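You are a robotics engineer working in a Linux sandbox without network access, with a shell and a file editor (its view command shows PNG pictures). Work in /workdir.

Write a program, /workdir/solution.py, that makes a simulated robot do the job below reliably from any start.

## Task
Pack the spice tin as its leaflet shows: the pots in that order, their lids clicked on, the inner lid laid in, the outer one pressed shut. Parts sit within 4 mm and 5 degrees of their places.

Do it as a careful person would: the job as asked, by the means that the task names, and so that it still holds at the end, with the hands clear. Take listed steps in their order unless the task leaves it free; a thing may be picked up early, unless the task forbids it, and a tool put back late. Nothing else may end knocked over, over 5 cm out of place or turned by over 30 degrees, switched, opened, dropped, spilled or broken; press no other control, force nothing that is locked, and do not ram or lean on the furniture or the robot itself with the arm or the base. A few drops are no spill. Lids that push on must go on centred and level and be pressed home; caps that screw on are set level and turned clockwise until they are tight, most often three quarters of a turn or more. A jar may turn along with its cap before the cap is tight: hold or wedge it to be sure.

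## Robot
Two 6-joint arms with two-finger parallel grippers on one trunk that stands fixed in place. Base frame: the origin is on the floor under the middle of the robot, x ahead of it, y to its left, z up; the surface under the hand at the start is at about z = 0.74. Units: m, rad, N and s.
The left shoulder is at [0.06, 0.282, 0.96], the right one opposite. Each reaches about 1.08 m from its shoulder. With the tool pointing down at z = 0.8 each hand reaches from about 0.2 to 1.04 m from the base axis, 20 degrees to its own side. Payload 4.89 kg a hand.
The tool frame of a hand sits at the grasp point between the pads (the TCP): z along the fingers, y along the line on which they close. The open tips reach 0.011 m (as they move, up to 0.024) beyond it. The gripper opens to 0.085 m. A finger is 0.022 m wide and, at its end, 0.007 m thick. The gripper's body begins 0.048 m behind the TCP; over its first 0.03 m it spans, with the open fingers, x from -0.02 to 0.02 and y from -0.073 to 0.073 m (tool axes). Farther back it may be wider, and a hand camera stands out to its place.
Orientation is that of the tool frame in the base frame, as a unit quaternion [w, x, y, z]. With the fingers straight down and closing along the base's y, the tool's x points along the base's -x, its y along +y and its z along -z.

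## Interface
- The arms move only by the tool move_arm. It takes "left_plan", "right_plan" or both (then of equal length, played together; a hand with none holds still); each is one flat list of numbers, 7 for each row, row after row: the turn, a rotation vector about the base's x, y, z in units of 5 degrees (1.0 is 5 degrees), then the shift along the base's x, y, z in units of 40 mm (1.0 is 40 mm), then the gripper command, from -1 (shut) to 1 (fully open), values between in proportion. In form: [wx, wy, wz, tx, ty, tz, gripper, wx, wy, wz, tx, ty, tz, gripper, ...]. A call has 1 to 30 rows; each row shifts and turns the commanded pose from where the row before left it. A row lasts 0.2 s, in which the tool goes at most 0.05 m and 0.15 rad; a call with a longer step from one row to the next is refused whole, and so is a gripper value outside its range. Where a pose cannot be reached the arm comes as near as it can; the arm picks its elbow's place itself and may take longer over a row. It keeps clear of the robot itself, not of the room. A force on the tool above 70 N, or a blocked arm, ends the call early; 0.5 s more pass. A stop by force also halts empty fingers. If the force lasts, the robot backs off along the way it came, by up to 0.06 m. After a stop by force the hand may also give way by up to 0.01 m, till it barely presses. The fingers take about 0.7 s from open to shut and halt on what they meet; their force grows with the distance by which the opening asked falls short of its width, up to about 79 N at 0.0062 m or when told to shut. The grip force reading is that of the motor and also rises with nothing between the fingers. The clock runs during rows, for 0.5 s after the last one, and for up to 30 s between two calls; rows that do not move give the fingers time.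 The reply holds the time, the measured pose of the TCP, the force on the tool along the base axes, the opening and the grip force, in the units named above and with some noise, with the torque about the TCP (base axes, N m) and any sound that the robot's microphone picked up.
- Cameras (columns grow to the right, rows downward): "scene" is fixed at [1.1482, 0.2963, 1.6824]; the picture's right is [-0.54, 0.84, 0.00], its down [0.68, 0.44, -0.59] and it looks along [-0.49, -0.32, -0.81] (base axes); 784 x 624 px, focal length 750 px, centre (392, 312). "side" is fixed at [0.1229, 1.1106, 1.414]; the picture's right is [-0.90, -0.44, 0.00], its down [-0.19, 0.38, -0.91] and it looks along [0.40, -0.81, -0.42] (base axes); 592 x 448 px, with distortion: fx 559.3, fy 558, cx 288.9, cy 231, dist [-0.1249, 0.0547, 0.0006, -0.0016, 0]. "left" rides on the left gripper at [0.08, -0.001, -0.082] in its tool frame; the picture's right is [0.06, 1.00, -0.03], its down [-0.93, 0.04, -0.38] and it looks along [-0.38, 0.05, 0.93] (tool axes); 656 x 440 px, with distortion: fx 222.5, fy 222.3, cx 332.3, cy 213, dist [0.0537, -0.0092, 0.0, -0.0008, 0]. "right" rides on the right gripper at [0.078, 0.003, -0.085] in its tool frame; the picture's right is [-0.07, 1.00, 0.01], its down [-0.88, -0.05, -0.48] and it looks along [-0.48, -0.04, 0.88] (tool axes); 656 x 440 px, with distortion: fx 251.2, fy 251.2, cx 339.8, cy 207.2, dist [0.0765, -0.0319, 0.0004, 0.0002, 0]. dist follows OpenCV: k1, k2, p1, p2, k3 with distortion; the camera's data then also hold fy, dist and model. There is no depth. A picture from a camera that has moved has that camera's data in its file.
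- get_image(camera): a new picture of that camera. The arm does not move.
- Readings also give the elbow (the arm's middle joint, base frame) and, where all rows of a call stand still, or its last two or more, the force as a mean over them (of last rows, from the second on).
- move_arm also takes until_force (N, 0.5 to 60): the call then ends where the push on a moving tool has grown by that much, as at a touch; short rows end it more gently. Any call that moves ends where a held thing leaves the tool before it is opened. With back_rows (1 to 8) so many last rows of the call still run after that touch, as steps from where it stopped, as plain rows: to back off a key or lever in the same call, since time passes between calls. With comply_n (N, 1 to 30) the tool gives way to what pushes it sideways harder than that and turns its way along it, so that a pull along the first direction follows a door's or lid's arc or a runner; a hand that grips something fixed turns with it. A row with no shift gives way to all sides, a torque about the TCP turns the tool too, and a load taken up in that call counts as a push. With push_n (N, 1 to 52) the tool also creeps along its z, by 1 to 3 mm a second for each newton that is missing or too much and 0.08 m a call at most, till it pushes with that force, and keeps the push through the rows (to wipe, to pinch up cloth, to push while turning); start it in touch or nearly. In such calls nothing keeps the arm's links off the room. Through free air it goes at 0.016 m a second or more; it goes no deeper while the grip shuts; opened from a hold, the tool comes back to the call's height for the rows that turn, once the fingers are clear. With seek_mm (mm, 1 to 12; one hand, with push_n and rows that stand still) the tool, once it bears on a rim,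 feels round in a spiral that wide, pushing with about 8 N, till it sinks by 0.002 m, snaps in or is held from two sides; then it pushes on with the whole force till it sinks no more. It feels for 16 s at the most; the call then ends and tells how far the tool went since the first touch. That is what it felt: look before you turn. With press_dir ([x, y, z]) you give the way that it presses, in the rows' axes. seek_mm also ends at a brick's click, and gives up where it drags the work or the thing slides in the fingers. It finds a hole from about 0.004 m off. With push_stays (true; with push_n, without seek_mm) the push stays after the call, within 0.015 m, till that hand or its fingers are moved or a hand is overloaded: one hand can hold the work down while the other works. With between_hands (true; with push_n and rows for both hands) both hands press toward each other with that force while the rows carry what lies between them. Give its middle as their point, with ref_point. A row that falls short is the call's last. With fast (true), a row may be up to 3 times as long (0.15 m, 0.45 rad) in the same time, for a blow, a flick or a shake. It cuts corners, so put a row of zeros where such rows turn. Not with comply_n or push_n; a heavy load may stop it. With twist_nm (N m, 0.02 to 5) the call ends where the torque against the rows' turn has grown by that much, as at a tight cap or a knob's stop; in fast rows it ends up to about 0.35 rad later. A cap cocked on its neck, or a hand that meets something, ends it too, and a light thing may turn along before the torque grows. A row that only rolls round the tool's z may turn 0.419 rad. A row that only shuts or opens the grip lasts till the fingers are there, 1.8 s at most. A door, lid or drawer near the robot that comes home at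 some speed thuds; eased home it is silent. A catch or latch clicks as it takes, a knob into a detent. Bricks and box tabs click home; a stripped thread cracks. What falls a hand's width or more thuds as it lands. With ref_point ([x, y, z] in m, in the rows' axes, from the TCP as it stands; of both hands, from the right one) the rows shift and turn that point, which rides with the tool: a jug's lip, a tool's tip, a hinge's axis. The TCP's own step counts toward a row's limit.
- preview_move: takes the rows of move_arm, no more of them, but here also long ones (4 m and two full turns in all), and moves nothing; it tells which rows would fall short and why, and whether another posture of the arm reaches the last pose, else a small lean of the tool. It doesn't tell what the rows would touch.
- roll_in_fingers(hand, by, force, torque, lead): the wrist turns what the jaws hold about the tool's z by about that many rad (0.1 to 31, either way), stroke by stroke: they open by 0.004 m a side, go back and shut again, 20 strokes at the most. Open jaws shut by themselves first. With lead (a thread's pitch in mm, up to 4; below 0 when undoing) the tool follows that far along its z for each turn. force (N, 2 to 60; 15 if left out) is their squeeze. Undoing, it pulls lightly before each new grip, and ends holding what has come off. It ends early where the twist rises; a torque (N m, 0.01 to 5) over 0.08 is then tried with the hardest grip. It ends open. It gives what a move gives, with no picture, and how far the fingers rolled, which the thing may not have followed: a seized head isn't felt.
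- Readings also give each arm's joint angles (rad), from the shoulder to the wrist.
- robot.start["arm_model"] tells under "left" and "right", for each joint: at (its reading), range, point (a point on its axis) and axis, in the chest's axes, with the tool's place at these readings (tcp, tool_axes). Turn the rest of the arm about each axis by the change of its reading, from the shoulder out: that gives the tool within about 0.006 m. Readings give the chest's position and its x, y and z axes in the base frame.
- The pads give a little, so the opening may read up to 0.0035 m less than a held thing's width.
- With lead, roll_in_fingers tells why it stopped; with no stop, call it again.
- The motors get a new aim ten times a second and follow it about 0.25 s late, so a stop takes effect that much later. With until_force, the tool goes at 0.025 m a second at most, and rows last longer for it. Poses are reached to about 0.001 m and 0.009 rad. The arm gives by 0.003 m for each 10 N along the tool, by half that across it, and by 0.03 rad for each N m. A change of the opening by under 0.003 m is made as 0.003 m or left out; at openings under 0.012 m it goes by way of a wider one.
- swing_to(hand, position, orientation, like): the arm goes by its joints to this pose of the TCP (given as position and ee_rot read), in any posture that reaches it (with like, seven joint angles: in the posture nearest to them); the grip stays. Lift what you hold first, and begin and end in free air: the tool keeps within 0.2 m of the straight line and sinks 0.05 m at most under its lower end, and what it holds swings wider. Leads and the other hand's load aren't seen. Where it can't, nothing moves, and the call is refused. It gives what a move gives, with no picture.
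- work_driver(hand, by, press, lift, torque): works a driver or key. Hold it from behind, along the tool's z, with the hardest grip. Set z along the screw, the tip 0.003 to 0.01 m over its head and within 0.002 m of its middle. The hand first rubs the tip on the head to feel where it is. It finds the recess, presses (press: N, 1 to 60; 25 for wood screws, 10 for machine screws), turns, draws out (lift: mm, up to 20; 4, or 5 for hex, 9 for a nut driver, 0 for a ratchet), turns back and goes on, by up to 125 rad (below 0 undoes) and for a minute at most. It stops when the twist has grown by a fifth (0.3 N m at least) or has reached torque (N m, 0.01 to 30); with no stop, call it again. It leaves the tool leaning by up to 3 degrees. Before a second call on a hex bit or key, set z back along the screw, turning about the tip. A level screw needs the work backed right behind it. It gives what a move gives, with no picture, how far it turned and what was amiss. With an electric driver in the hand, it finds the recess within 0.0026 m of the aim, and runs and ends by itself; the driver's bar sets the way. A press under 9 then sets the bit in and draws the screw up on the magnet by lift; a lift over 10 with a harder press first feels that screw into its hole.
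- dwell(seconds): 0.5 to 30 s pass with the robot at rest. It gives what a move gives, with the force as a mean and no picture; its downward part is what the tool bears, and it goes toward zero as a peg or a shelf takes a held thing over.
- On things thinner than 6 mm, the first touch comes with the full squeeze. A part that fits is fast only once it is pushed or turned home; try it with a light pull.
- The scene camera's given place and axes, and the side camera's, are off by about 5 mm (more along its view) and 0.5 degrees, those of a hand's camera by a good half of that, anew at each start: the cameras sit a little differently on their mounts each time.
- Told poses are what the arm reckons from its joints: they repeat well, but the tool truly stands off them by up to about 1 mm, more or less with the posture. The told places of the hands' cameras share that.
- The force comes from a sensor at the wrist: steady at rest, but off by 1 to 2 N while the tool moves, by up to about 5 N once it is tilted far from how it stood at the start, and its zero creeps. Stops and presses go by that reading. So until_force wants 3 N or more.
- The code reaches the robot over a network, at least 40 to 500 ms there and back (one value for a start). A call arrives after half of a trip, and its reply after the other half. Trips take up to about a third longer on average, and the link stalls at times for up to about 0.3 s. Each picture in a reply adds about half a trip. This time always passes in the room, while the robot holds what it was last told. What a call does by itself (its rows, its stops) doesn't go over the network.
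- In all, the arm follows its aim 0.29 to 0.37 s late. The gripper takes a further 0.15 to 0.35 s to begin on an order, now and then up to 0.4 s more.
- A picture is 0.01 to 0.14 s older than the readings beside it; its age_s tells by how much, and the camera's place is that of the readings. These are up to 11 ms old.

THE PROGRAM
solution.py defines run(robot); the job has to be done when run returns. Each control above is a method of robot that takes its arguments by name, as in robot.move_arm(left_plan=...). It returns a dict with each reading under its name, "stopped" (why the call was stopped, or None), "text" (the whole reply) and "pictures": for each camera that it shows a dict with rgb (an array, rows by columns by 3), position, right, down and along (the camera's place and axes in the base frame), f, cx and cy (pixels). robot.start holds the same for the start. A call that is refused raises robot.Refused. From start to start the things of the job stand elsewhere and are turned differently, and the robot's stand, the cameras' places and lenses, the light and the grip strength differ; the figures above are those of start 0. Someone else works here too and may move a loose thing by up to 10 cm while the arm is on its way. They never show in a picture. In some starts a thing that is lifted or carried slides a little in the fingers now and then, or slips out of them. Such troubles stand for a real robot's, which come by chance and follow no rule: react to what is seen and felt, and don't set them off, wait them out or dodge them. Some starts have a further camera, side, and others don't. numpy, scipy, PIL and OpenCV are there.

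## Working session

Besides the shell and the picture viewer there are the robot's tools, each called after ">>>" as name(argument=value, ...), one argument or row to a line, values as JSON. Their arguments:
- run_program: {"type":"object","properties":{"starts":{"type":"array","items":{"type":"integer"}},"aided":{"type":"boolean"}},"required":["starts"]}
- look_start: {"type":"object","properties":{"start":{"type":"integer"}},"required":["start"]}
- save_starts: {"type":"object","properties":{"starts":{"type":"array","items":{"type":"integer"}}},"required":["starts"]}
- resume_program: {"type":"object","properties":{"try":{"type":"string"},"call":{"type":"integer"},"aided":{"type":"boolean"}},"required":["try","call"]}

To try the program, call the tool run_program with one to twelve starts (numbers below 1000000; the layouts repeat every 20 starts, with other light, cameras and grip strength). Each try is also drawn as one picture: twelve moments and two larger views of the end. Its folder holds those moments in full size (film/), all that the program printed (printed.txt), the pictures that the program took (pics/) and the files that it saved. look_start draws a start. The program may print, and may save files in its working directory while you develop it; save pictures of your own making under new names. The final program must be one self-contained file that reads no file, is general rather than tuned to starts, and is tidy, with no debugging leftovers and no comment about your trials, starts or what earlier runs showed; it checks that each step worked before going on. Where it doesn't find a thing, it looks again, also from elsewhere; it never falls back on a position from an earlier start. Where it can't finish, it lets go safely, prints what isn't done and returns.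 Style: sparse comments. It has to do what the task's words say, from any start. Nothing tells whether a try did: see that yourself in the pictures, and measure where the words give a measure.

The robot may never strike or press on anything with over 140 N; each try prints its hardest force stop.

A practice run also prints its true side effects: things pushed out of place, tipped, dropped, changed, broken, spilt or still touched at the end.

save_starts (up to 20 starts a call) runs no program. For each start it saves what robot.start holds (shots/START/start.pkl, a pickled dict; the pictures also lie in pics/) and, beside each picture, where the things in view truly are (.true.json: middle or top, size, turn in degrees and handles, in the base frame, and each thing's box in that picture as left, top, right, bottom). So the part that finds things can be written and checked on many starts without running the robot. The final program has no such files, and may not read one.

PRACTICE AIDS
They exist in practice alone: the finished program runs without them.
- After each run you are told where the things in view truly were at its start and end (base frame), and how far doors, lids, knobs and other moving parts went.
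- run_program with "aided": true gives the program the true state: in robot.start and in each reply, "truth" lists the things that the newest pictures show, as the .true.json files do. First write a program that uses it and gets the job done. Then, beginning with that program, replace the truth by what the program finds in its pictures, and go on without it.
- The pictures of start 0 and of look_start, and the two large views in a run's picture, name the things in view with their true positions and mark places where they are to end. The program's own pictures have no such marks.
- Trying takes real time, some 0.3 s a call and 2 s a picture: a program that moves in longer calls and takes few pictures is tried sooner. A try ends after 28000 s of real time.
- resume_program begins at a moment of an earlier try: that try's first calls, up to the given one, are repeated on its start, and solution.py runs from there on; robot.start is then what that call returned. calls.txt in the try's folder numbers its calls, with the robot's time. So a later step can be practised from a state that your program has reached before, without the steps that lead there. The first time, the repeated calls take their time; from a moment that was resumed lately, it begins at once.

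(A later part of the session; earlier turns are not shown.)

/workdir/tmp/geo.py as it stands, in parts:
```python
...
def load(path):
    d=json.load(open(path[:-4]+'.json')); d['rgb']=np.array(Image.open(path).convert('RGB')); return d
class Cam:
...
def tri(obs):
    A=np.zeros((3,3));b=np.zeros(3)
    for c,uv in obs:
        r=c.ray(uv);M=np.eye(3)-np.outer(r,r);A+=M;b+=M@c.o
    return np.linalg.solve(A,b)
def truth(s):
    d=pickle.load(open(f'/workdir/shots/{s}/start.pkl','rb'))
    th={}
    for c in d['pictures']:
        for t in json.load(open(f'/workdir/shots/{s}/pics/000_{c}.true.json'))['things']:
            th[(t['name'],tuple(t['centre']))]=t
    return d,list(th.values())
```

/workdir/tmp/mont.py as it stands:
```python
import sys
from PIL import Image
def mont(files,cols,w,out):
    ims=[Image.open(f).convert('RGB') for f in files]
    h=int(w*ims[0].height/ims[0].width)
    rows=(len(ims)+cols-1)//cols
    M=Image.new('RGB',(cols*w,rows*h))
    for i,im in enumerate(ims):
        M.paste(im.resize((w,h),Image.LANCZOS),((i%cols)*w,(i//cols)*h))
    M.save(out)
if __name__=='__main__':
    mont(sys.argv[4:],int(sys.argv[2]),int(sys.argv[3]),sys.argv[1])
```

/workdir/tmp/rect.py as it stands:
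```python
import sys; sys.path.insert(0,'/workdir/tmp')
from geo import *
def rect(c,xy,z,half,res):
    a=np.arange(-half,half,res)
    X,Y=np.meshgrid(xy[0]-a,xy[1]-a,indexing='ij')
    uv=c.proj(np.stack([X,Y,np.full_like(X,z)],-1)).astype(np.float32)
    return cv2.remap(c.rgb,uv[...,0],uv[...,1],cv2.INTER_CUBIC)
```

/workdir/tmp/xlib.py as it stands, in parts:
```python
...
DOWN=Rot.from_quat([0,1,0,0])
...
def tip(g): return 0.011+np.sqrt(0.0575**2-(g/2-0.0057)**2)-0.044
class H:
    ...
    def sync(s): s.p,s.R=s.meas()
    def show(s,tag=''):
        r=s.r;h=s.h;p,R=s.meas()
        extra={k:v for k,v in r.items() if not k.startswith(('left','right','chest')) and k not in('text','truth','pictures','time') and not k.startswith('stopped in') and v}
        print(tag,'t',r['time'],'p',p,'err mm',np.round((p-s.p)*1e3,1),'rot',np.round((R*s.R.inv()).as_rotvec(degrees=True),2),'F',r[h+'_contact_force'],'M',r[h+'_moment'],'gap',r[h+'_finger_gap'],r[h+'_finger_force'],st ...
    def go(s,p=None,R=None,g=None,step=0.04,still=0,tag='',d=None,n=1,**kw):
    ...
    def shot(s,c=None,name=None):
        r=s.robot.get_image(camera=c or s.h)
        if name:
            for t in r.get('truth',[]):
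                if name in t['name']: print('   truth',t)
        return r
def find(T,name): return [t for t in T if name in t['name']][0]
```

View /workdir/tmp/m1.png

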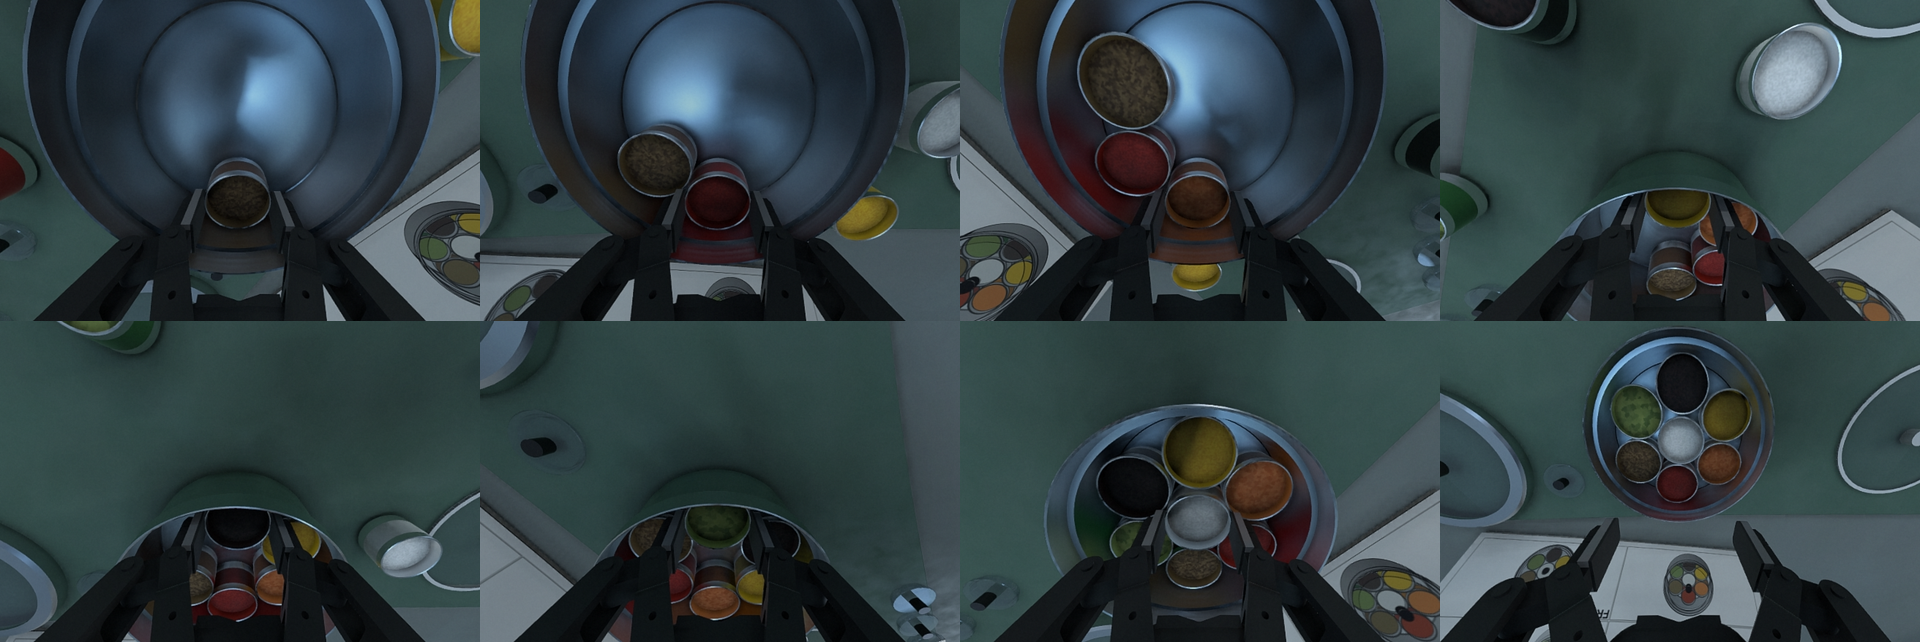

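```bash
cd /workdir; head -4 runs/005_start0/printed.txt | cut -c1-400; tail -2 runs/005_start0/calls.txt
python3 - <<'E'
import sys; sys.path.insert(0,'/workdir/tmp')
from geo import *
P='runs/003_start0/pics/'
a=Cam(load(P+'020_right.png'));b=Cam(load(P+'008_right.png'));c=Cam(load(P+'022_right.png'))
print(tri([(a,(379,214)),(b,(115,184)),(c,(374,271))]))
E
cat tmp/xlib.py - > solution.py <<'E'
def run(robot):
    L=H(robot,'left');R=H(robot,'right')
    z0=0.7493
    lids=[(0.555,0.238),(0.553,0.301),(0.544,0.363),(0.806,-0.118)]
    pots=[(0.763,0.081),(0.79,0.033+0.0015),(0.764+0.003,-0.012),(0.738,0.035-0.003)]
    R.go([0.4,-0.55,1.05],DOWN)
    for i,(c,p) in enumerate(zip(lids,pots)):
        L.go([c[0],c[1],0.87],DOWN,g=0.03,tag='lid')
        T=L.shot()['truth']
        c=min((t['centre'] for t in T if 'pot lid' in t['name']),key=lambda q:np.hypot(q[0]-c[0],q[1]-c[1]))
        L.go([c[0],c[1],z0+0.012+tip(0.03)],step=0.02,tag='down')
        L.go(d=[0,0,-0.012],step=0.002,until_force=4,tag='touch plate')
        L.go(d=[0,0,0.0015],tag='off')
        L.go(g=0.0,still=2,tag='grip')
        L.go([c[0],c[1],0.87],step=0.02,tag='lift')
        L.go([p[0],p[1],0.87],tag='over')
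        L.go([p[0],p[1],0.825],tag='lower');L.shot()
        if i==0:
            L.go(d=[0,0,-0.02],step=0.001,until_force=4,tag='touch')
            for k in range(12):
                r=L.go(d=[0,0,-0.001],still=2,tag='press')
                if r['left_contact_force'][2]>35: break
        elif i<3:
            L.go(d=[0,0,-0.02],step=0.001,until_force=4,tag='touch')
            r=L.go(n=10,push_n=25,tag='push'); print(r['text'][-500:])
        else:
            L.go(d=[0,0,-0.02],step=0.001,until_force=4,tag='touch')
            r=L.go(n=10,push_n=25,seek_mm=5,tag='seek'); print(r['text'][-500:])
        L.shot()
        L.go([L.p[0],L.p[1],0.815],tag='pull',still=2)
        L.go(g=0.03,still=2,tag='release')
        L.go([L.p[0],L.p[1],0.87],step=0.02,tag='up')
        for t in L.shot()['truth']:
            if t['centre'][2]>0.784 : print(t)
    L.go([0.79,0.034,0.88],DOWN,g=0.085)
    L.shot()
E
```

```text
 t 2.1 p [ 0.4544 -0.4124  1.0997] err mm [ 4.4  7.6 -0.3] rot [ 0.46 -0.46  0.  ] F [0.3, -1.2, -1.3] M [0.18, 0.04, -0.01] gap 0.0851 0.1 {'stopped': 'stopped in row 5 (right hand): the arm was blocked; the commanded pose is now the measured one', 'stops so far': 1}
brown t 5.2 p [ 0.7287 -0.1229  0.8799] err mm [-0.3 -0.9 -0.1] rot [0.11 0.   0.  ] F [0.2, 0.1, 0.1] M [-0.03, 0.01, -0.01] gap 0.0662 0.1 {'stops so far': 1}
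down t 7.3 p [ 0.7292 -0.1222  0.7984] err mm [ 0.2 -0.2 -0.1] rot [-0.11  0.    0.  ] F [0.6, -0.7, 0.4] M [0.11, 0.09, -0.01] gap 0.0662 0.1 {'stops so far': 1}
grip t 9.1 p [ 0.729  -0.1232  0.7988] err mm [ 0.  -1.2  0.3] rot [-0.11  0.    0.  ] F [0.7, -0.5, 0.1] M [0.07, 0.09, -0.01] gap 0.0514 20.1 {'stops so far': 1}
86 151.8 s move_arm
87 152.0 s get_image
[ 0.78840954 -0.24842069  0.77817769]
```

>>> resume_program(
  try="runs/005_start0",
  call=86,
  aided=true,
)

```text
start 0: the program ran to its end; ended at 290 s after 82 calls; force stops 0; side effects: none; picture: runs/006_start0/film.png
truly, at the start (base frame, m): round steel spice tin middle [0.737, 0.034, 0.783], turned 80.0 degrees; orange lentil pot middle [0.58, 0.061, 0.766], turned 93.0 degrees; red chilli pot middle [0.589, -0.101, 0.766], turned 93.0 degrees; brown cumin pot middle [0.729, -0.122, 0.766], turned 93.0 degrees; green cardamom pot middle [0.546, -0.046, 0.766], turned -140.0 degrees; black mustard pot middle [0.562, 0.144, 0.766], turned 76.0 degrees; yellow turmeric pot middle [0.809, 0.166, 0.766], turned -51.0 degrees; white salt pot middle [0.723, 0.195, 0.766], turned 137.0 degrees; clear inner lid middle [0.725, 0.325, 0.757], turned -1.0 degrees; clear pot lid middle [0.806, -0.118, 0.759], turned 1.0 degrees; clear pot lid middle [0.555, 0.238, 0.759], turned 150.0 degrees; clear pot lid middle [0.607, -0.187, 0.759], turned 18.0 degrees; clear pot lid middle [0.553, 0.301, 0.759], turned -48.0 degrees; clear pot lid middle [0.578, -0.273, 0.759], turned 1.0 degrees; clear pot lid middle [0.544, 0.363, 0.759], turned -101.0 degrees; clear pot lid middle [0.611, -0.355, 0.759], turned -169.0 degrees
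truly, at the end (base frame, m): round steel spice tin middle [0.682, 0.145, 0.783], turned 82.0 degrees; orange lentil pot middle [0.708, 0.188, 0.77], turned 155.0 degrees; red chilli pot middle [0.736, 0.144, 0.77], turned 47.0 degrees; brown cumin pot middle [0.71, 0.099, 0.77], turned 39.0 degrees; green cardamom pot middle [0.659, 0.096, 0.77], turned -77.0 degrees; black mustard pot middle [0.63, 0.138, 0.77], turned 76.0 degrees; yellow turmeric pot middle [0.655, 0.186, 0.77], turned -170.0 degrees; white salt pot middle [0.682, 0.142, 0.77], turned 79.0 degrees; clear inner lid middle [0.725, 0.325, 0.757], turned -1.0 degrees; clear pot lid middle [0.745, 0.033, 0.759], turned 3.0 degrees; clear pot lid middle [0.709, 0.188, 0.792], turned 151.0 degrees; clear pot lid middle [0.607, -0.187, 0.759], turned 18.0 degrees; clear pot lid middle [0.737, 0.144, 0.792], turned -44.0 degrees; clear pot lid middle [0.578, -0.273, 0.759], turned 1.0 degrees; clear pot lid middle [0.71, 0.098, 0.792], turned -92.0 degrees; clear pot lid middle [0.611, -0.355, 0.759], turned -169.0 degrees
, -0.03] gap 0.0133 78.2 {'hardest press of base, trunk or arm so far': '74 N', 'stops so far': 2}
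touch t 269.2 p [0.7353 0.0351 0.8006] err mm [-2.7  3.1 -4.4] rot [ 0.   -0.23  0.11] F [1.4, -1.7, 1.9] M [0.05, 0.04, -0.02] gap 0.0133 78.4 {'stopped': "stopped in row 4 (left hand): the force on the tool changed by as much as was asked; the commanded pose now lies on the row's line, as far along as the tool 
seek t 281.8 p [0.74   0.0331 0.7835] err mm [  4.7  -2.  -17.1] rot [ 1.6   1.15 -0.22] F [1.0, -0.4, 2.0] M [-0.1, 0.07, 0.0] gap 0.0133 79.0 {'stopped': 'stopped in row 10 (left hand): it sank and bears again, or is held from two sides; the commanded pose is now the measured one', 'the left tool went since the
0, 1.943, 1.648, 1.564, -0.328]
right_elbow: [-0.0579, -0.3739, 1.366]
left joints allow a turn about the tool's z of: [3.316, -2.618]
the left tool went since the first touch: [0.0053, -0.0025, -0.0174]
chest position: [-0.0001, 0.0001, 0.9601]
chest axes: [[1.0, 0.0, 0.0], [0.0, 1.0, 0.0], [0.0, 0.0, 1.0]]
hardest press of base, trunk or arm so far: 74 N
stops so far: 2
stopped in row 10 (left hand): it sank and bears again, or is held from two sides; the commanded pose is now the measured one
pull t 283.6 p [0.7405 0.033  0.8146] err mm [ 0.5 -0.1 -0.4] rot [0. 0. 0.] F [0.2, -1.7, -0.5] M [0.25, 0.04, 0.0] gap 0.0133 78.6 {'hardest press of base, trunk or arm so far': '74 N', 'stops so far': 2}
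release t 285.6 p [0.7405 0.033  0.8145] err mm [ 0.5 -0.1 -0.5] rot [0. 0. 0.] F [0.1, -1.6, -0.4] M [0.23, 0.03, -0.01] gap 0.03 0.1 {'hardest press of base, trunk or arm so far': '74 N', 'stops so far': 2}
up t 287.0 p [0.7407 0.0329 0.8695] err mm [ 0.7 -0.2 -0.5] rot [0. 0. 0.] F [0.2, -1.3, -0.7] M [0.18, 0.04, -0.01] gap 0.03 0.0 {'hardest press of base, trunk or arm so far': '74 N', 'stops so far': 2}
{'name': 'clear pot lid', 'centre': [0.709, 0.188, 0.792], 'size': [0.051, 0.051, 0.019], 'yaw': 151.0, 'tilt': 0, 'foot_top_z': [0.782, 0.802]}
{'name': 'clear pot lid', 'centre': [0.737, 0.144, 0.792], 'size': [0.051, 0.051, 0.019], 'yaw': -44.0, 'tilt': 0, 'foot_top_z': [0.782, 0.802]}
{'name': 'clear pot lid', 'centre': [0.71, 0.098, 0.792], 'size': [0.051, 0.051, 0.019], 'yaw': -92.0, 'tilt': 0, 'foot_top_z': [0.782, 0.802]}
 t 289.2 p [0.7908 0.0339 0.8789] err mm [ 0.8 -0.1 -1.1] rot [-0.11 -0.11  0.11] F [-0.1, -0.1, -0.4] M [-0.03, -0.02, -0.02] gap 0.0851 0.1 {'hardest press of base, trunk or arm so far': '74 N', 'stops so far': 2}
```

```bash
cd /workdir; D=$(ls -d runs/* | tail -1); echo $D; grep -vE "^(lid|down|off|lift|over|lower|up|release|right|chest|left)" $D/printed.txt | sed "s/'size': [^]]*\],//; s/stopped in row//; s/ rot \[[^]]*\]//; s/ M \[[^]]*\]//; s/the force on the tool changed.*//" | cut -c1-260; python3 tmp/mont.py tmp/m1.png 3 656 $(ls $D/pics/*.png | grep -v 000_ | awk 'NR==2 || NR==3|| NR==11|| NR==12|| NR==15|| NR==17')
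```

```text
runs/006_start0
 t 153.6 p [ 0.4508 -0.4058  1.0976] err mm [ 50.8 144.2  47.6] F [-0.4, -1.0, -0.6] gap 0.0851 0.0 {'stopped': ' 2 (right hand): the arm was blocked (forearm on something outside); the commanded pose is now the measured one', 'hardest press of base, trunk
touch plate t 160.7 p [0.5553 0.2362 0.7815] err mm [ 0.3 -1.8  8.5] F [0.3, -1.1, 1.6] gap 0.0296 0.1 {'stopped': " 5 (left hand): 
grip t 164.6 p [0.5551 0.2371 0.7826] err mm [-0.2  0.9 -0.4] F [0.3, -0.8, 0.3] gap 0.0129 78.9 {'hardest press of base, trunk or arm so far': '74 N', 'stops so far': 2}
touch t 173.8 p [0.7618 0.0822 0.8154] err mm [-1.2  1.2 10.4] F [0.7, -0.6, 0.8] gap 0.0129 78.5 {'stopped': " 14 (left hand): 
press t 175.2 p [0.7619 0.0822 0.8153] err mm [0.1 0.  0.9] F [1.1, -0.4, 1.9] gap 0.0129 78.6 {'hardest press of base, trunk or arm so far': '74 N', 'stops so far': 2}
press t 176.6 p [0.7619 0.0822 0.8153] err mm [0.1 0.  1.9] F [0.6, -0.4, 4.0] gap 0.0129 78.9 {'hardest press of base, trunk or arm so far': '74 N', 'stops so far': 2}
press t 178.0 p [0.7621 0.0821 0.8152] err mm [ 0.3 -0.1  2.8] F [0.0, 0.2, 6.0] gap 0.0129 78.4 {'hardest press of base, trunk or arm so far': '74 N', 'stops so far': 2}
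press t 179.4 p [0.7623 0.0821 0.8152] err mm [ 0.5 -0.1  3.8] F [-0.4, -0.1, 8.0] gap 0.0129 78.4 {'hardest press of base, trunk or arm so far': '74 N', 'stops so far': 2}
press t 180.8 p [0.7627 0.0822 0.8153] err mm [0.9 0.  4.9] F [-0.6, 0.0, 9.6] gap 0.0129 78.7 {'hardest press of base, trunk or arm so far': '74 N', 'stops so far': 2}
press t 182.3 p [0.7627 0.0819 0.8152] err mm [ 0.9 -0.3  5.8] F [0.4, 0.9, 11.5] gap 0.0129 78.6 {'hardest press of base, trunk or arm so far': '74 N', 'stops so far': 2}
press t 183.7 p [0.7629 0.0822 0.8152] err mm [1.1 0.  6.8] F [-0.3, -0.9, 13.3] gap 0.0129 79.0 {'hardest press of base, trunk or arm so far': '74 N', 'stops so far': 2}
press t 185.1 p [0.7628 0.0823 0.8152] err mm [1.  0.1 7.8] F [0.9, -0.3, 15.1] gap 0.0129 78.2 {'hardest press of base, trunk or arm so far': '74 N', 'stops so far': 2}
press t 186.5 p [0.7628 0.0822 0.8151] err mm [1.  0.  8.7] F [0.8, 0.1, 16.8] gap 0.0129 78.8 {'hardest press of base, trunk or arm so far': '74 N', 'stops so far': 2}
press t 187.9 p [0.7629 0.082  0.8151] err mm [ 1.1 -0.2  9.7] F [0.1, 0.1, 18.6] gap 0.0129 78.9 {'hardest press of base, trunk or arm so far': '74 N', 'stops so far': 2}
press t 189.4 p [0.763  0.0819 0.8151] err mm [ 1.2 -0.3 10.7] F [-0.1, 0.1, 20.4] gap 0.0129 78.7 {'hardest press of base, trunk or arm so far': '74 N', 'stops so far': 2}
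press t 190.8 p [0.7632 0.0818 0.815 ] err mm [ 1.4 -0.4 11.6] F [-0.5, 0.3, 22.5] gap 0.0129 78.5 {'hardest press of base, trunk or arm so far': '74 N', 'stops so far': 2}
pull t 192.6 p [0.7617 0.0819 0.8156] err mm [-0.1 -0.3  0.6] F [0.4, -0.9, 0.4] gap 0.0129 78.4 {'hardest press of base, trunk or arm so far': '74 N', 'stops so far': 2}
{'name': 'clear pot lid', 'centre': [0.761, 0.086, 0.792],  'yaw': 151.0, 'tilt': 0, 'foot_top_z': [0.782, 0.802]}
touch plate t 202.5 p [0.5535 0.3003 0.7815] err mm [ 0.5 -0.7  8.5] F [0.3, -0.8, 1.2] gap 0.0303 0.1 {'stopped': " 5 (left hand): 
grip t 205.8 p [0.5534 0.3003 0.7824] err mm [-0.1  0.  -0.6] F [0.0, -0.9, 0.1] gap 0.0129 78.9 {'hardest press of base, trunk or arm so far': '74 N', 'stops so far': 2}
touch t 215.1 p [0.7891 0.0345 0.8155] err mm [-0.9  0.  10.5] F [0.3, -0.9, 0.8] gap 0.0129 78.6 {'stopped': " 13 (left hand): 
push t 217.9 p [0.7905 0.0337 0.8149] err mm [ 1.4 -0.8 -0.6] F [-1.3, 0.0, 24.1] gap 0.0129 78.4 {'hardest press of base, trunk or arm so far': '74 N', 'stops so far': 2}
_force: [0.4, -0.9, -0.5]
hardest press of base, trunk or arm so far: 74 N
stops so far: 2
pull t 219.7 p [0.7907 0.0336 0.8149] err mm [ 0.2 -0.1 -0.1] F [0.6, -1.2, 23.4] gap 0.0129 79.0 {'hardest press of base, trunk or arm so far': '74 N', 'stops so far': 2}
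{'name': 'clear pot lid', 'centre': [0.761, 0.086, 0.792],  'yaw': 150.0, 'tilt': 0, 'foot_top_z': [0.782, 0.802]}
{'name': 'clear pot lid', 'centre': [0.791, 0.035, 0.792],  'yaw': -48.0, 'tilt': 0, 'foot_top_z': [0.782, 0.802]}
touch plate t 231.5 p [0.5441 0.363  0.7808] err mm [0.1 0.  7.8] F [-0.7, -1.1, 6.9] gap 0.0289 0.1 {'stopped': " 2 (left hand): 
grip t 235.0 p [0.543  0.3631 0.7823] err mm [-1.1  0.1  0. ] F [-0.1, -0.7, 4.6] gap 0.0129 79.0 {'hardest press of base, trunk or arm so far': '74 N', 'stops so far': 2}
touch t 243.5 p [ 0.7668 -0.0109  0.8294] err mm [-0.2  1.1 24.4] F [-0.2, -0.6, 1.4] gap 0.0129 79.0 {'stopped': " 3 (left hand): 
push t 246.3 p [ 0.7671 -0.0108  0.8286] err mm [ 0.3  0.1 -0.8] F [-4.5, 0.9, 24.8] gap 0.0129 79.0 {'hardest press of base, trunk or arm so far': '74 N', 'stops so far': 2}
force: [0.4, -0.8, -0.5]
hardest press of base, trunk or arm so far: 74 N
stops so far: 2
pull t 248.1 p [ 0.7677 -0.0111  0.8278] err mm [ 0.6 -0.3 12.8] F [-8.7, 5.6, 47.1] gap 0.0133 78.4 {'hardest press of base, trunk or arm so far': '74 N', 'stops so far': 2}
{'name': 'clear pot lid', 'centre': [0.766, 0.078, 0.792],  'yaw': 149.0, 'tilt': 0, 'foot_top_z': [0.782, 0.802]}
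{'name': 'clear pot lid', 'centre': [0.796, 0.031, 0.792],  'yaw': -50.0, 'tilt': 0, 'foot_top_z': [0.782, 0.802]}
{'name': 'clear pot lid', 'centre': [0.766, -0.018, 0.792],  'yaw': -96.0, 'tilt': 0, 'foot_top_z': [0.782, 0.802]}
touch plate t 259.1 p [ 0.8016 -0.1085  0.7814] err mm [-4.4  9.5  8.4] F [-0.4, 0.1, 4.3] gap 0.0285 0.0 {'stopped': " 3 (left hand): 
grip t 262.5 p [ 0.8011 -0.1094  0.783 ] err mm [-0.5 -0.9  0.1] F [-1.4, 0.4, 5.2] gap 0.0133 78.3 {'hardest press of base, trunk or arm so far': '74 N', 'stops so far': 2}
touch t 269.2 p [0.7353 0.0351 0.8006] err mm [-2.7  3.1 -4.4] F [1.4, -1.7, 1.9] gap 0.0133 78.4 {'stopped': " 4 (left hand): 
seek t 281.8 p [0.74   0.0331 0.7835] err mm [  4.7  -2.  -17.1] F [1.0, -0.4, 2.0] gap 0.0133 79.0 {'stopped': ' 10 (left hand): it sank and bears again, or is held from two sides; the commanded pose is now the measured one', 'the left tool went since the
0, 1.943, 1.648, 1.564, -0.328]
the left tool went since the first touch: [0.0053, -0.0025, -0.0174]
hardest press of base, trunk or arm so far: 74 N
stops so far: 2
 10 (left hand): it sank and bears again, or is held from two sides; the commanded pose is now the measured one
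pull t 283.6 p [0.7405 0.033  0.8146] err mm [ 0.5 -0.1 -0.4] F [0.2, -1.7, -0.5] gap 0.0133 78.6 {'hardest press of base, trunk or arm so far': '74 N', 'stops so far': 2}
{'name': 'clear pot lid', 'centre': [0.709, 0.188, 0.792],  'yaw': 151.0, 'tilt': 0, 'foot_top_z': [0.782, 0.802]}
{'name': 'clear pot lid', 'centre': [0.737, 0.144, 0.792],  'yaw': -44.0, 'tilt': 0, 'foot_top_z': [0.782, 0.802]}
{'name': 'clear pot lid', 'centre': [0.71, 0.098, 0.792],  'yaw': -92.0, 'tilt': 0, 'foot_top_z': [0.782, 0.802]}
 t 289.2 p [0.7908 0.0339 0.8789] err mm [ 0.8 -0.1 -1.1] F [-0.1, -0.1, -0.4] gap 0.0851 0.1 {'hardest press of base, trunk or arm so far': '74 N', 'stops so far': 2}
```

View /workdir/tmp/m1.png

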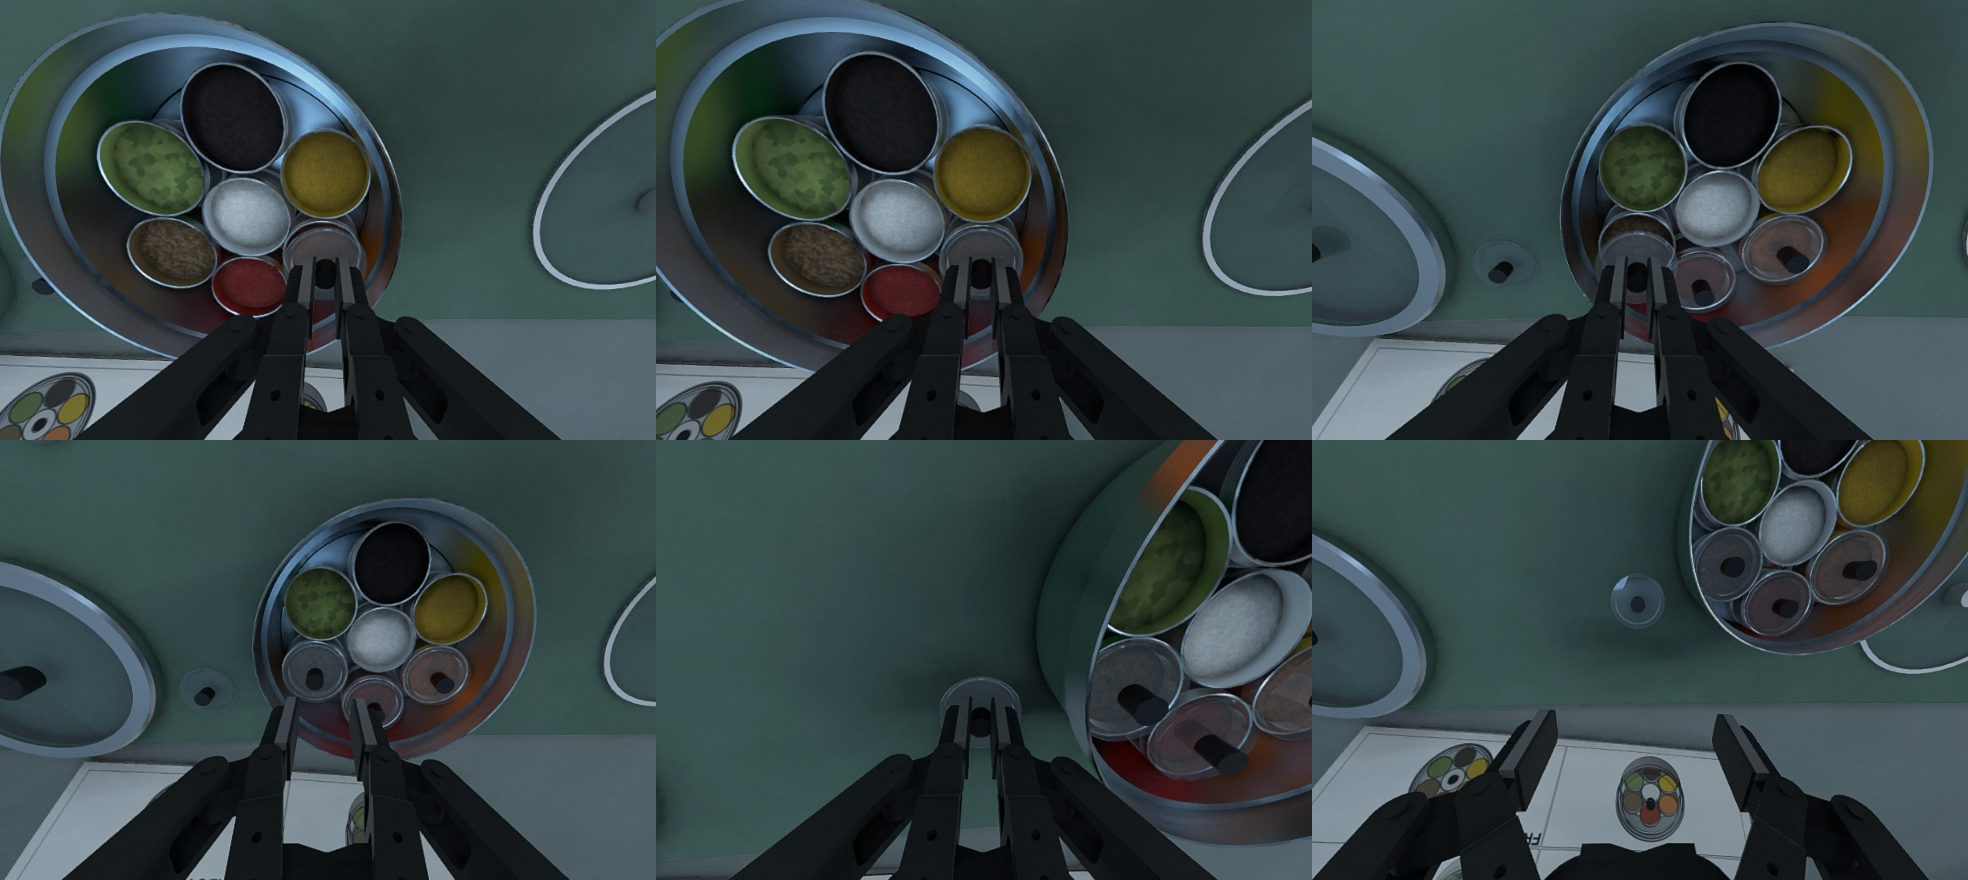

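```bash
cd /workdir; grep -ciE "click|sound|heard" runs/006_start0/printed.txt
cat > tmp/top.py <<'E'
import sys; sys.path.insert(0,'/workdir/tmp')
from rect import *
ims=[]
for s in range(20):
    d,T=truth(s); z=[t for t in T if 'tin' in t['name']][0]['foot_top_z'][0]
    c=Cam(d['pictures']['right'])
    im=rect(c,[0.75,-0.35],z-0.01,0.5,0.0025)[:400,:400].copy()
    for y in np.arange(-0.8,0.11,0.1): cv2.line(im,(int((0.15-y)/0.0025),390),(int((0.15-y)/0.0025),400 if abs(y+0.5)>0.01 else 360),(255,0,0))
    cv2.putText(im,str(s),(5,20),0,0.7,(255,255,0),2)
    ims.append(im)
Image.fromarray(np.vstack([np.hstack(ims[i*5:i*5+5]) for i in range(4)])).save('tmp/a.png')
E
python3 tmp/top.py
cat tmp/xlib.py - > solution.py <<'E'
def run(robot):
    L=H(robot,'left');R=H(robot,'right')
    z0=0.7493
    lids=[(0.555,0.238),(0.553,0.301)]
    pots=[(0.79,0.033),(0.738,0.035-0.003)]
    R.go([0.45,-0.3,1.05],DOWN)
    for i,(c,p) in enumerate(zip(lids,pots)):
        L.sync()
        L.go([c[0],c[1],0.87],DOWN,g=0.03,tag='lid')
        T=L.shot()['truth']
        c=min((t['centre'] for t in T if 'pot lid' in t['name']),key=lambda q:np.hypot(q[0]-c[0],q[1]-c[1]))
        L.go([c[0],c[1],0.7828],step=0.02,tag='down')
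        L.go(g=0.0,still=2,tag='grip')
        L.go([c[0],c[1],0.87],step=0.02,tag='lift')
        L.go([p[0],p[1],0.87],tag='over')
        L.go([p[0],p[1],0.825],tag='lower')
        L.go(d=[0,0,-0.02],step=0.001,until_force=3,tag='touch')
        for f in (0,8,16,24,32,42,52):
            if f: L.go(d=[0,0,-f/1850],step=0.004,still=3,tag='press')
            L.go(d=[0,0,f/1850+0.006],step=0.006,still=3,tag='pull')
            t=find(L.shot()['truth'],'red' if i==0 else 'white'); print(t)
            L.go(d=[0,0,-0.006],step=0.003,tag='back')
            if t['centre'][2]>0.773: break
        L.go(g=0.03,still=2,tag='release')
        L.go([L.p[0],L.p[1],0.87],step=0.02,tag='up')
        for t in L.shot()['truth']:
            if t['centre'][2]>0.784 : print(t)
E
```

```text
0
```

View /workdir/tmp/a.png

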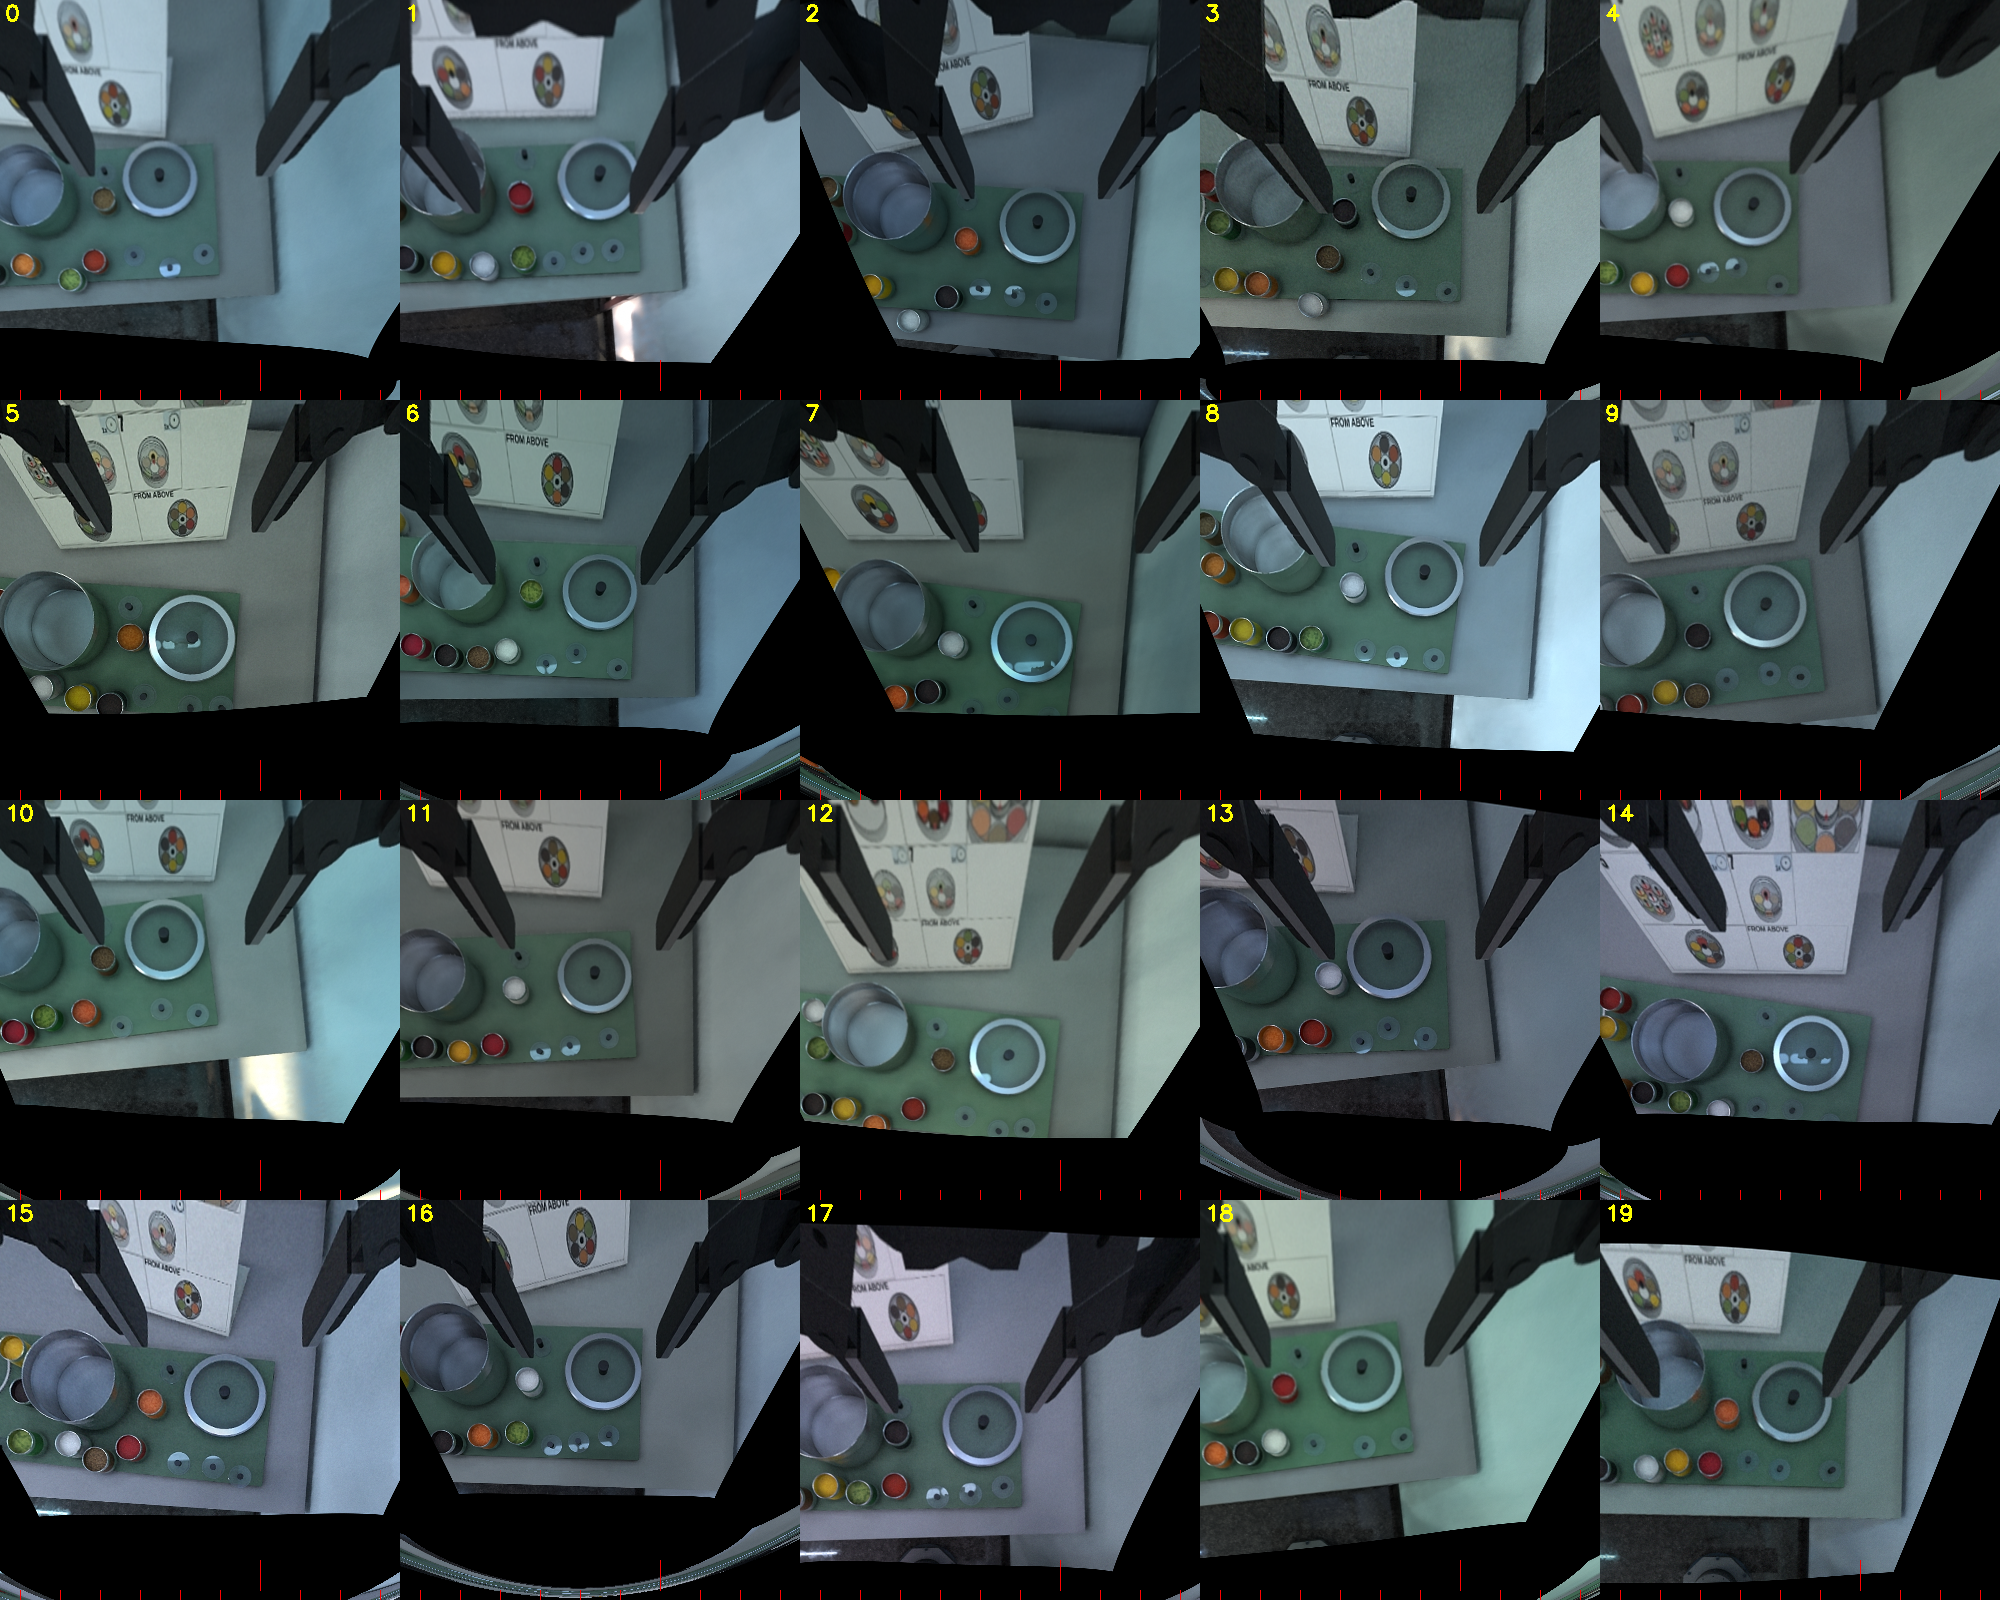

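>>> resume_program(
  try="runs/005_start0",
  call=86,
  aided=true,
)

```text
start 0: the program ran to its end; ended at 261 s after 69 calls; force stops 0; side effects: none; picture: runs/007_start0/film.png
truly, at the start (base frame, m): round steel spice tin middle [0.737, 0.034, 0.783], turned 80.0 degrees; orange lentil pot middle [0.58, 0.061, 0.766], turned 93.0 degrees; red chilli pot middle [0.589, -0.101, 0.766], turned 93.0 degrees; brown cumin pot middle [0.729, -0.122, 0.766], turned 93.0 degrees; green cardamom pot middle [0.546, -0.046, 0.766], turned -140.0 degrees; black mustard pot middle [0.562, 0.144, 0.766], turned 76.0 degrees; yellow turmeric pot middle [0.809, 0.166, 0.766], turned -51.0 degrees; white salt pot middle [0.723, 0.195, 0.766], turned 137.0 degrees; clear inner lid middle [0.725, 0.325, 0.757], turned -1.0 degrees; clear pot lid middle [0.806, -0.118, 0.759], turned 1.0 degrees; clear pot lid middle [0.555, 0.238, 0.759], turned 150.0 degrees; clear pot lid middle [0.607, -0.187, 0.759], turned 18.0 degrees; clear pot lid middle [0.553, 0.301, 0.759], turned -48.0 degrees; clear pot lid middle [0.578, -0.273, 0.759], turned 1.0 degrees; clear pot lid middle [0.544, 0.363, 0.759], turned -101.0 degrees; clear pot lid middle [0.611, -0.355, 0.759], turned -169.0 degrees
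truly, at the end (base frame, m): round steel spice tin middle [0.738, 0.034, 0.783], turned 80.0 degrees; orange lentil pot middle [0.763, 0.081, 0.77], turned 154.0 degrees; red chilli pot middle [0.792, 0.033, 0.77], turned 47.0 degrees; brown cumin pot middle [0.765, -0.013, 0.77], turned 33.0 degrees; green cardamom pot middle [0.712, -0.012, 0.77], turned -80.0 degrees; black mustard pot middle [0.684, 0.033, 0.77], turned 75.0 degrees; yellow turmeric pot middle [0.71, 0.081, 0.77], turned -171.0 degrees; white salt pot middle [0.739, 0.033, 0.77], turned 76.0 degrees; clear inner lid middle [0.725, 0.325, 0.757], turned -1.0 degrees; clear pot lid middle [0.806, -0.118, 0.759], turned 1.0 degrees; clear pot lid middle [0.792, 0.033, 0.791], turned 151.0 degrees; clear pot lid middle [0.607, -0.187, 0.759], turned 18.0 degrees; clear pot lid middle [0.739, 0.033, 0.791], turned -48.0 degrees; clear pot lid middle [0.578, -0.273, 0.759], turned 1.0 degrees; clear pot lid middle [0.544, 0.363, 0.759], turned -101.0 degrees; clear pot lid middle [0.611, -0.355, 0.759], turned -169.0 degrees
p 0.0129 78.4 {'stops so far': 1}
press t 241.0 p [0.7388 0.0315 0.8149] err mm [ 0.7 -0.4  8.2] rot [-0.   -0.23  0.  ] F [-0.4, 0.3, 14.2] M [0.06, 0.21, 0.0] gap 0.0129 78.8 {'stops so far': 1}
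pull t 243.0 p [0.7379 0.0325 0.8208] err mm [-0.2  0.6 -0.5] rot [0. 0. 0.] F [0.3, -0.7, -0.9] M [0.09, 0.02, -0.02] gap 0.0129 78.7 {'stops so far': 1}
{'name': 'white salt pot', 'centre': [0.739, 0.033, 0.77], 'size': [0.052, 0.052, 0.033], 'yaw': 76.0, 'tilt': 0, 'foot_top_z': [0.753, 0.787]}
back t 244.8 p [0.738  0.0324 0.8155] err mm [-0.1  0.5  0.2] rot [0. 0. 0.] F [0.2, 0.3, 0.0] M [-0.05, 0.0, 0.0] gap 0.0129 78.8 {'stops so far': 1}
press t 247.0 p [0.7392 0.0314 0.8147] err mm [ 1.1 -0.5 12.4] rot [-0.11 -0.23  0.  ] F [-1.4, 0.6, 22.0] M [0.06, 0.15, -0.01] gap 0.0129 79.1 {'stops so far': 1}
pull t 249.2 p [0.7383 0.0323 0.8211] err mm [ 0.2  0.4 -0.2] rot [0. 0. 0.] F [1.1, -1.0, -0.2] M [0.13, 0.14, -0.03] gap 0.0129 78.7 {'stops so far': 1}
{'name': 'white salt pot', 'centre': [0.739, 0.033, 0.77], 'size': [0.052, 0.052, 0.033], 'yaw': 76.0, 'tilt': 0, 'foot_top_z': [0.753, 0.787]}
back t 251.0 p [0.7383 0.0323 0.8157] err mm [0.2 0.4 0.4] rot [0. 0. 0.] F [1.0, -1.3, 0.0] M [0.16, 0.13, 0.01] gap 0.0129 78.4 {'stops so far': 1}
press t 253.4 p [0.7392 0.0313 0.8136] err mm [ 1.1 -0.6 15.6] rot [-0.   -0.34  0.  ] F [-2.1, 0.5, 29.7] M [0.26, 0.38, -0.01] gap 0.0129 78.7 {'heard': 'snap', 'stops so far': 1}
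pull t 255.6 p [0.7375 0.032  0.8212] err mm [-0.6  0.1 -0.1] rot [0. 0. 0.] F [-0.1, -0.4, -1.1] M [0.04, -0.04, -0.03] gap 0.0129 78.4 {'stops so far': 1}
{'name': 'white salt pot', 'centre': [0.739, 0.033, 0.777], 'size': [0.052, 0.052, 0.033], 'yaw': 75.0, 'tilt': 0, 'foot_top_z': [0.76, 0.794]}
back t 257.4 p [0.7379 0.0319 0.815 ] err mm [-0.2  0.  -0.3] rot [0. 0. 0.] F [-0.8, -0.7, -0.3] M [0.08, -0.1, -0.01] gap 0.0129 78.6 {'stops so far': 1}
release t 259.4 p [0.7379 0.0319 0.815 ] err mm [-0.2  0.  -0.3] rot [0. 0. 0.] F [-0.8, -0.6, 0.0] M [0.06, -0.12, -0.01] gap 0.0303 0.1 {'stops so far': 1}
up t 260.8 p [0.7379 0.0319 0.8689] err mm [-0.2  0.  -1.1] rot [0. 0. 0.] F [0.9, -0.2, -0.5] M [0.02, 0.11, -0.01] gap 0.0303 0.1 {'stops so far': 1}
{'name': 'clear pot lid', 'centre': [0.792, 0.033, 0.791], 'size': [0.051, 0.051, 0.019], 'yaw': 151.0, 'tilt': 0, 'foot_top_z': [0.781, 0.801]}
{'name': 'clear pot lid', 'centre': [0.739, 0.033, 0.791], 'size': [0.051, 0.051, 0.019], 'yaw': -48.0, 'tilt': 0, 'foot_top_z': [0.781, 0.801]}
```

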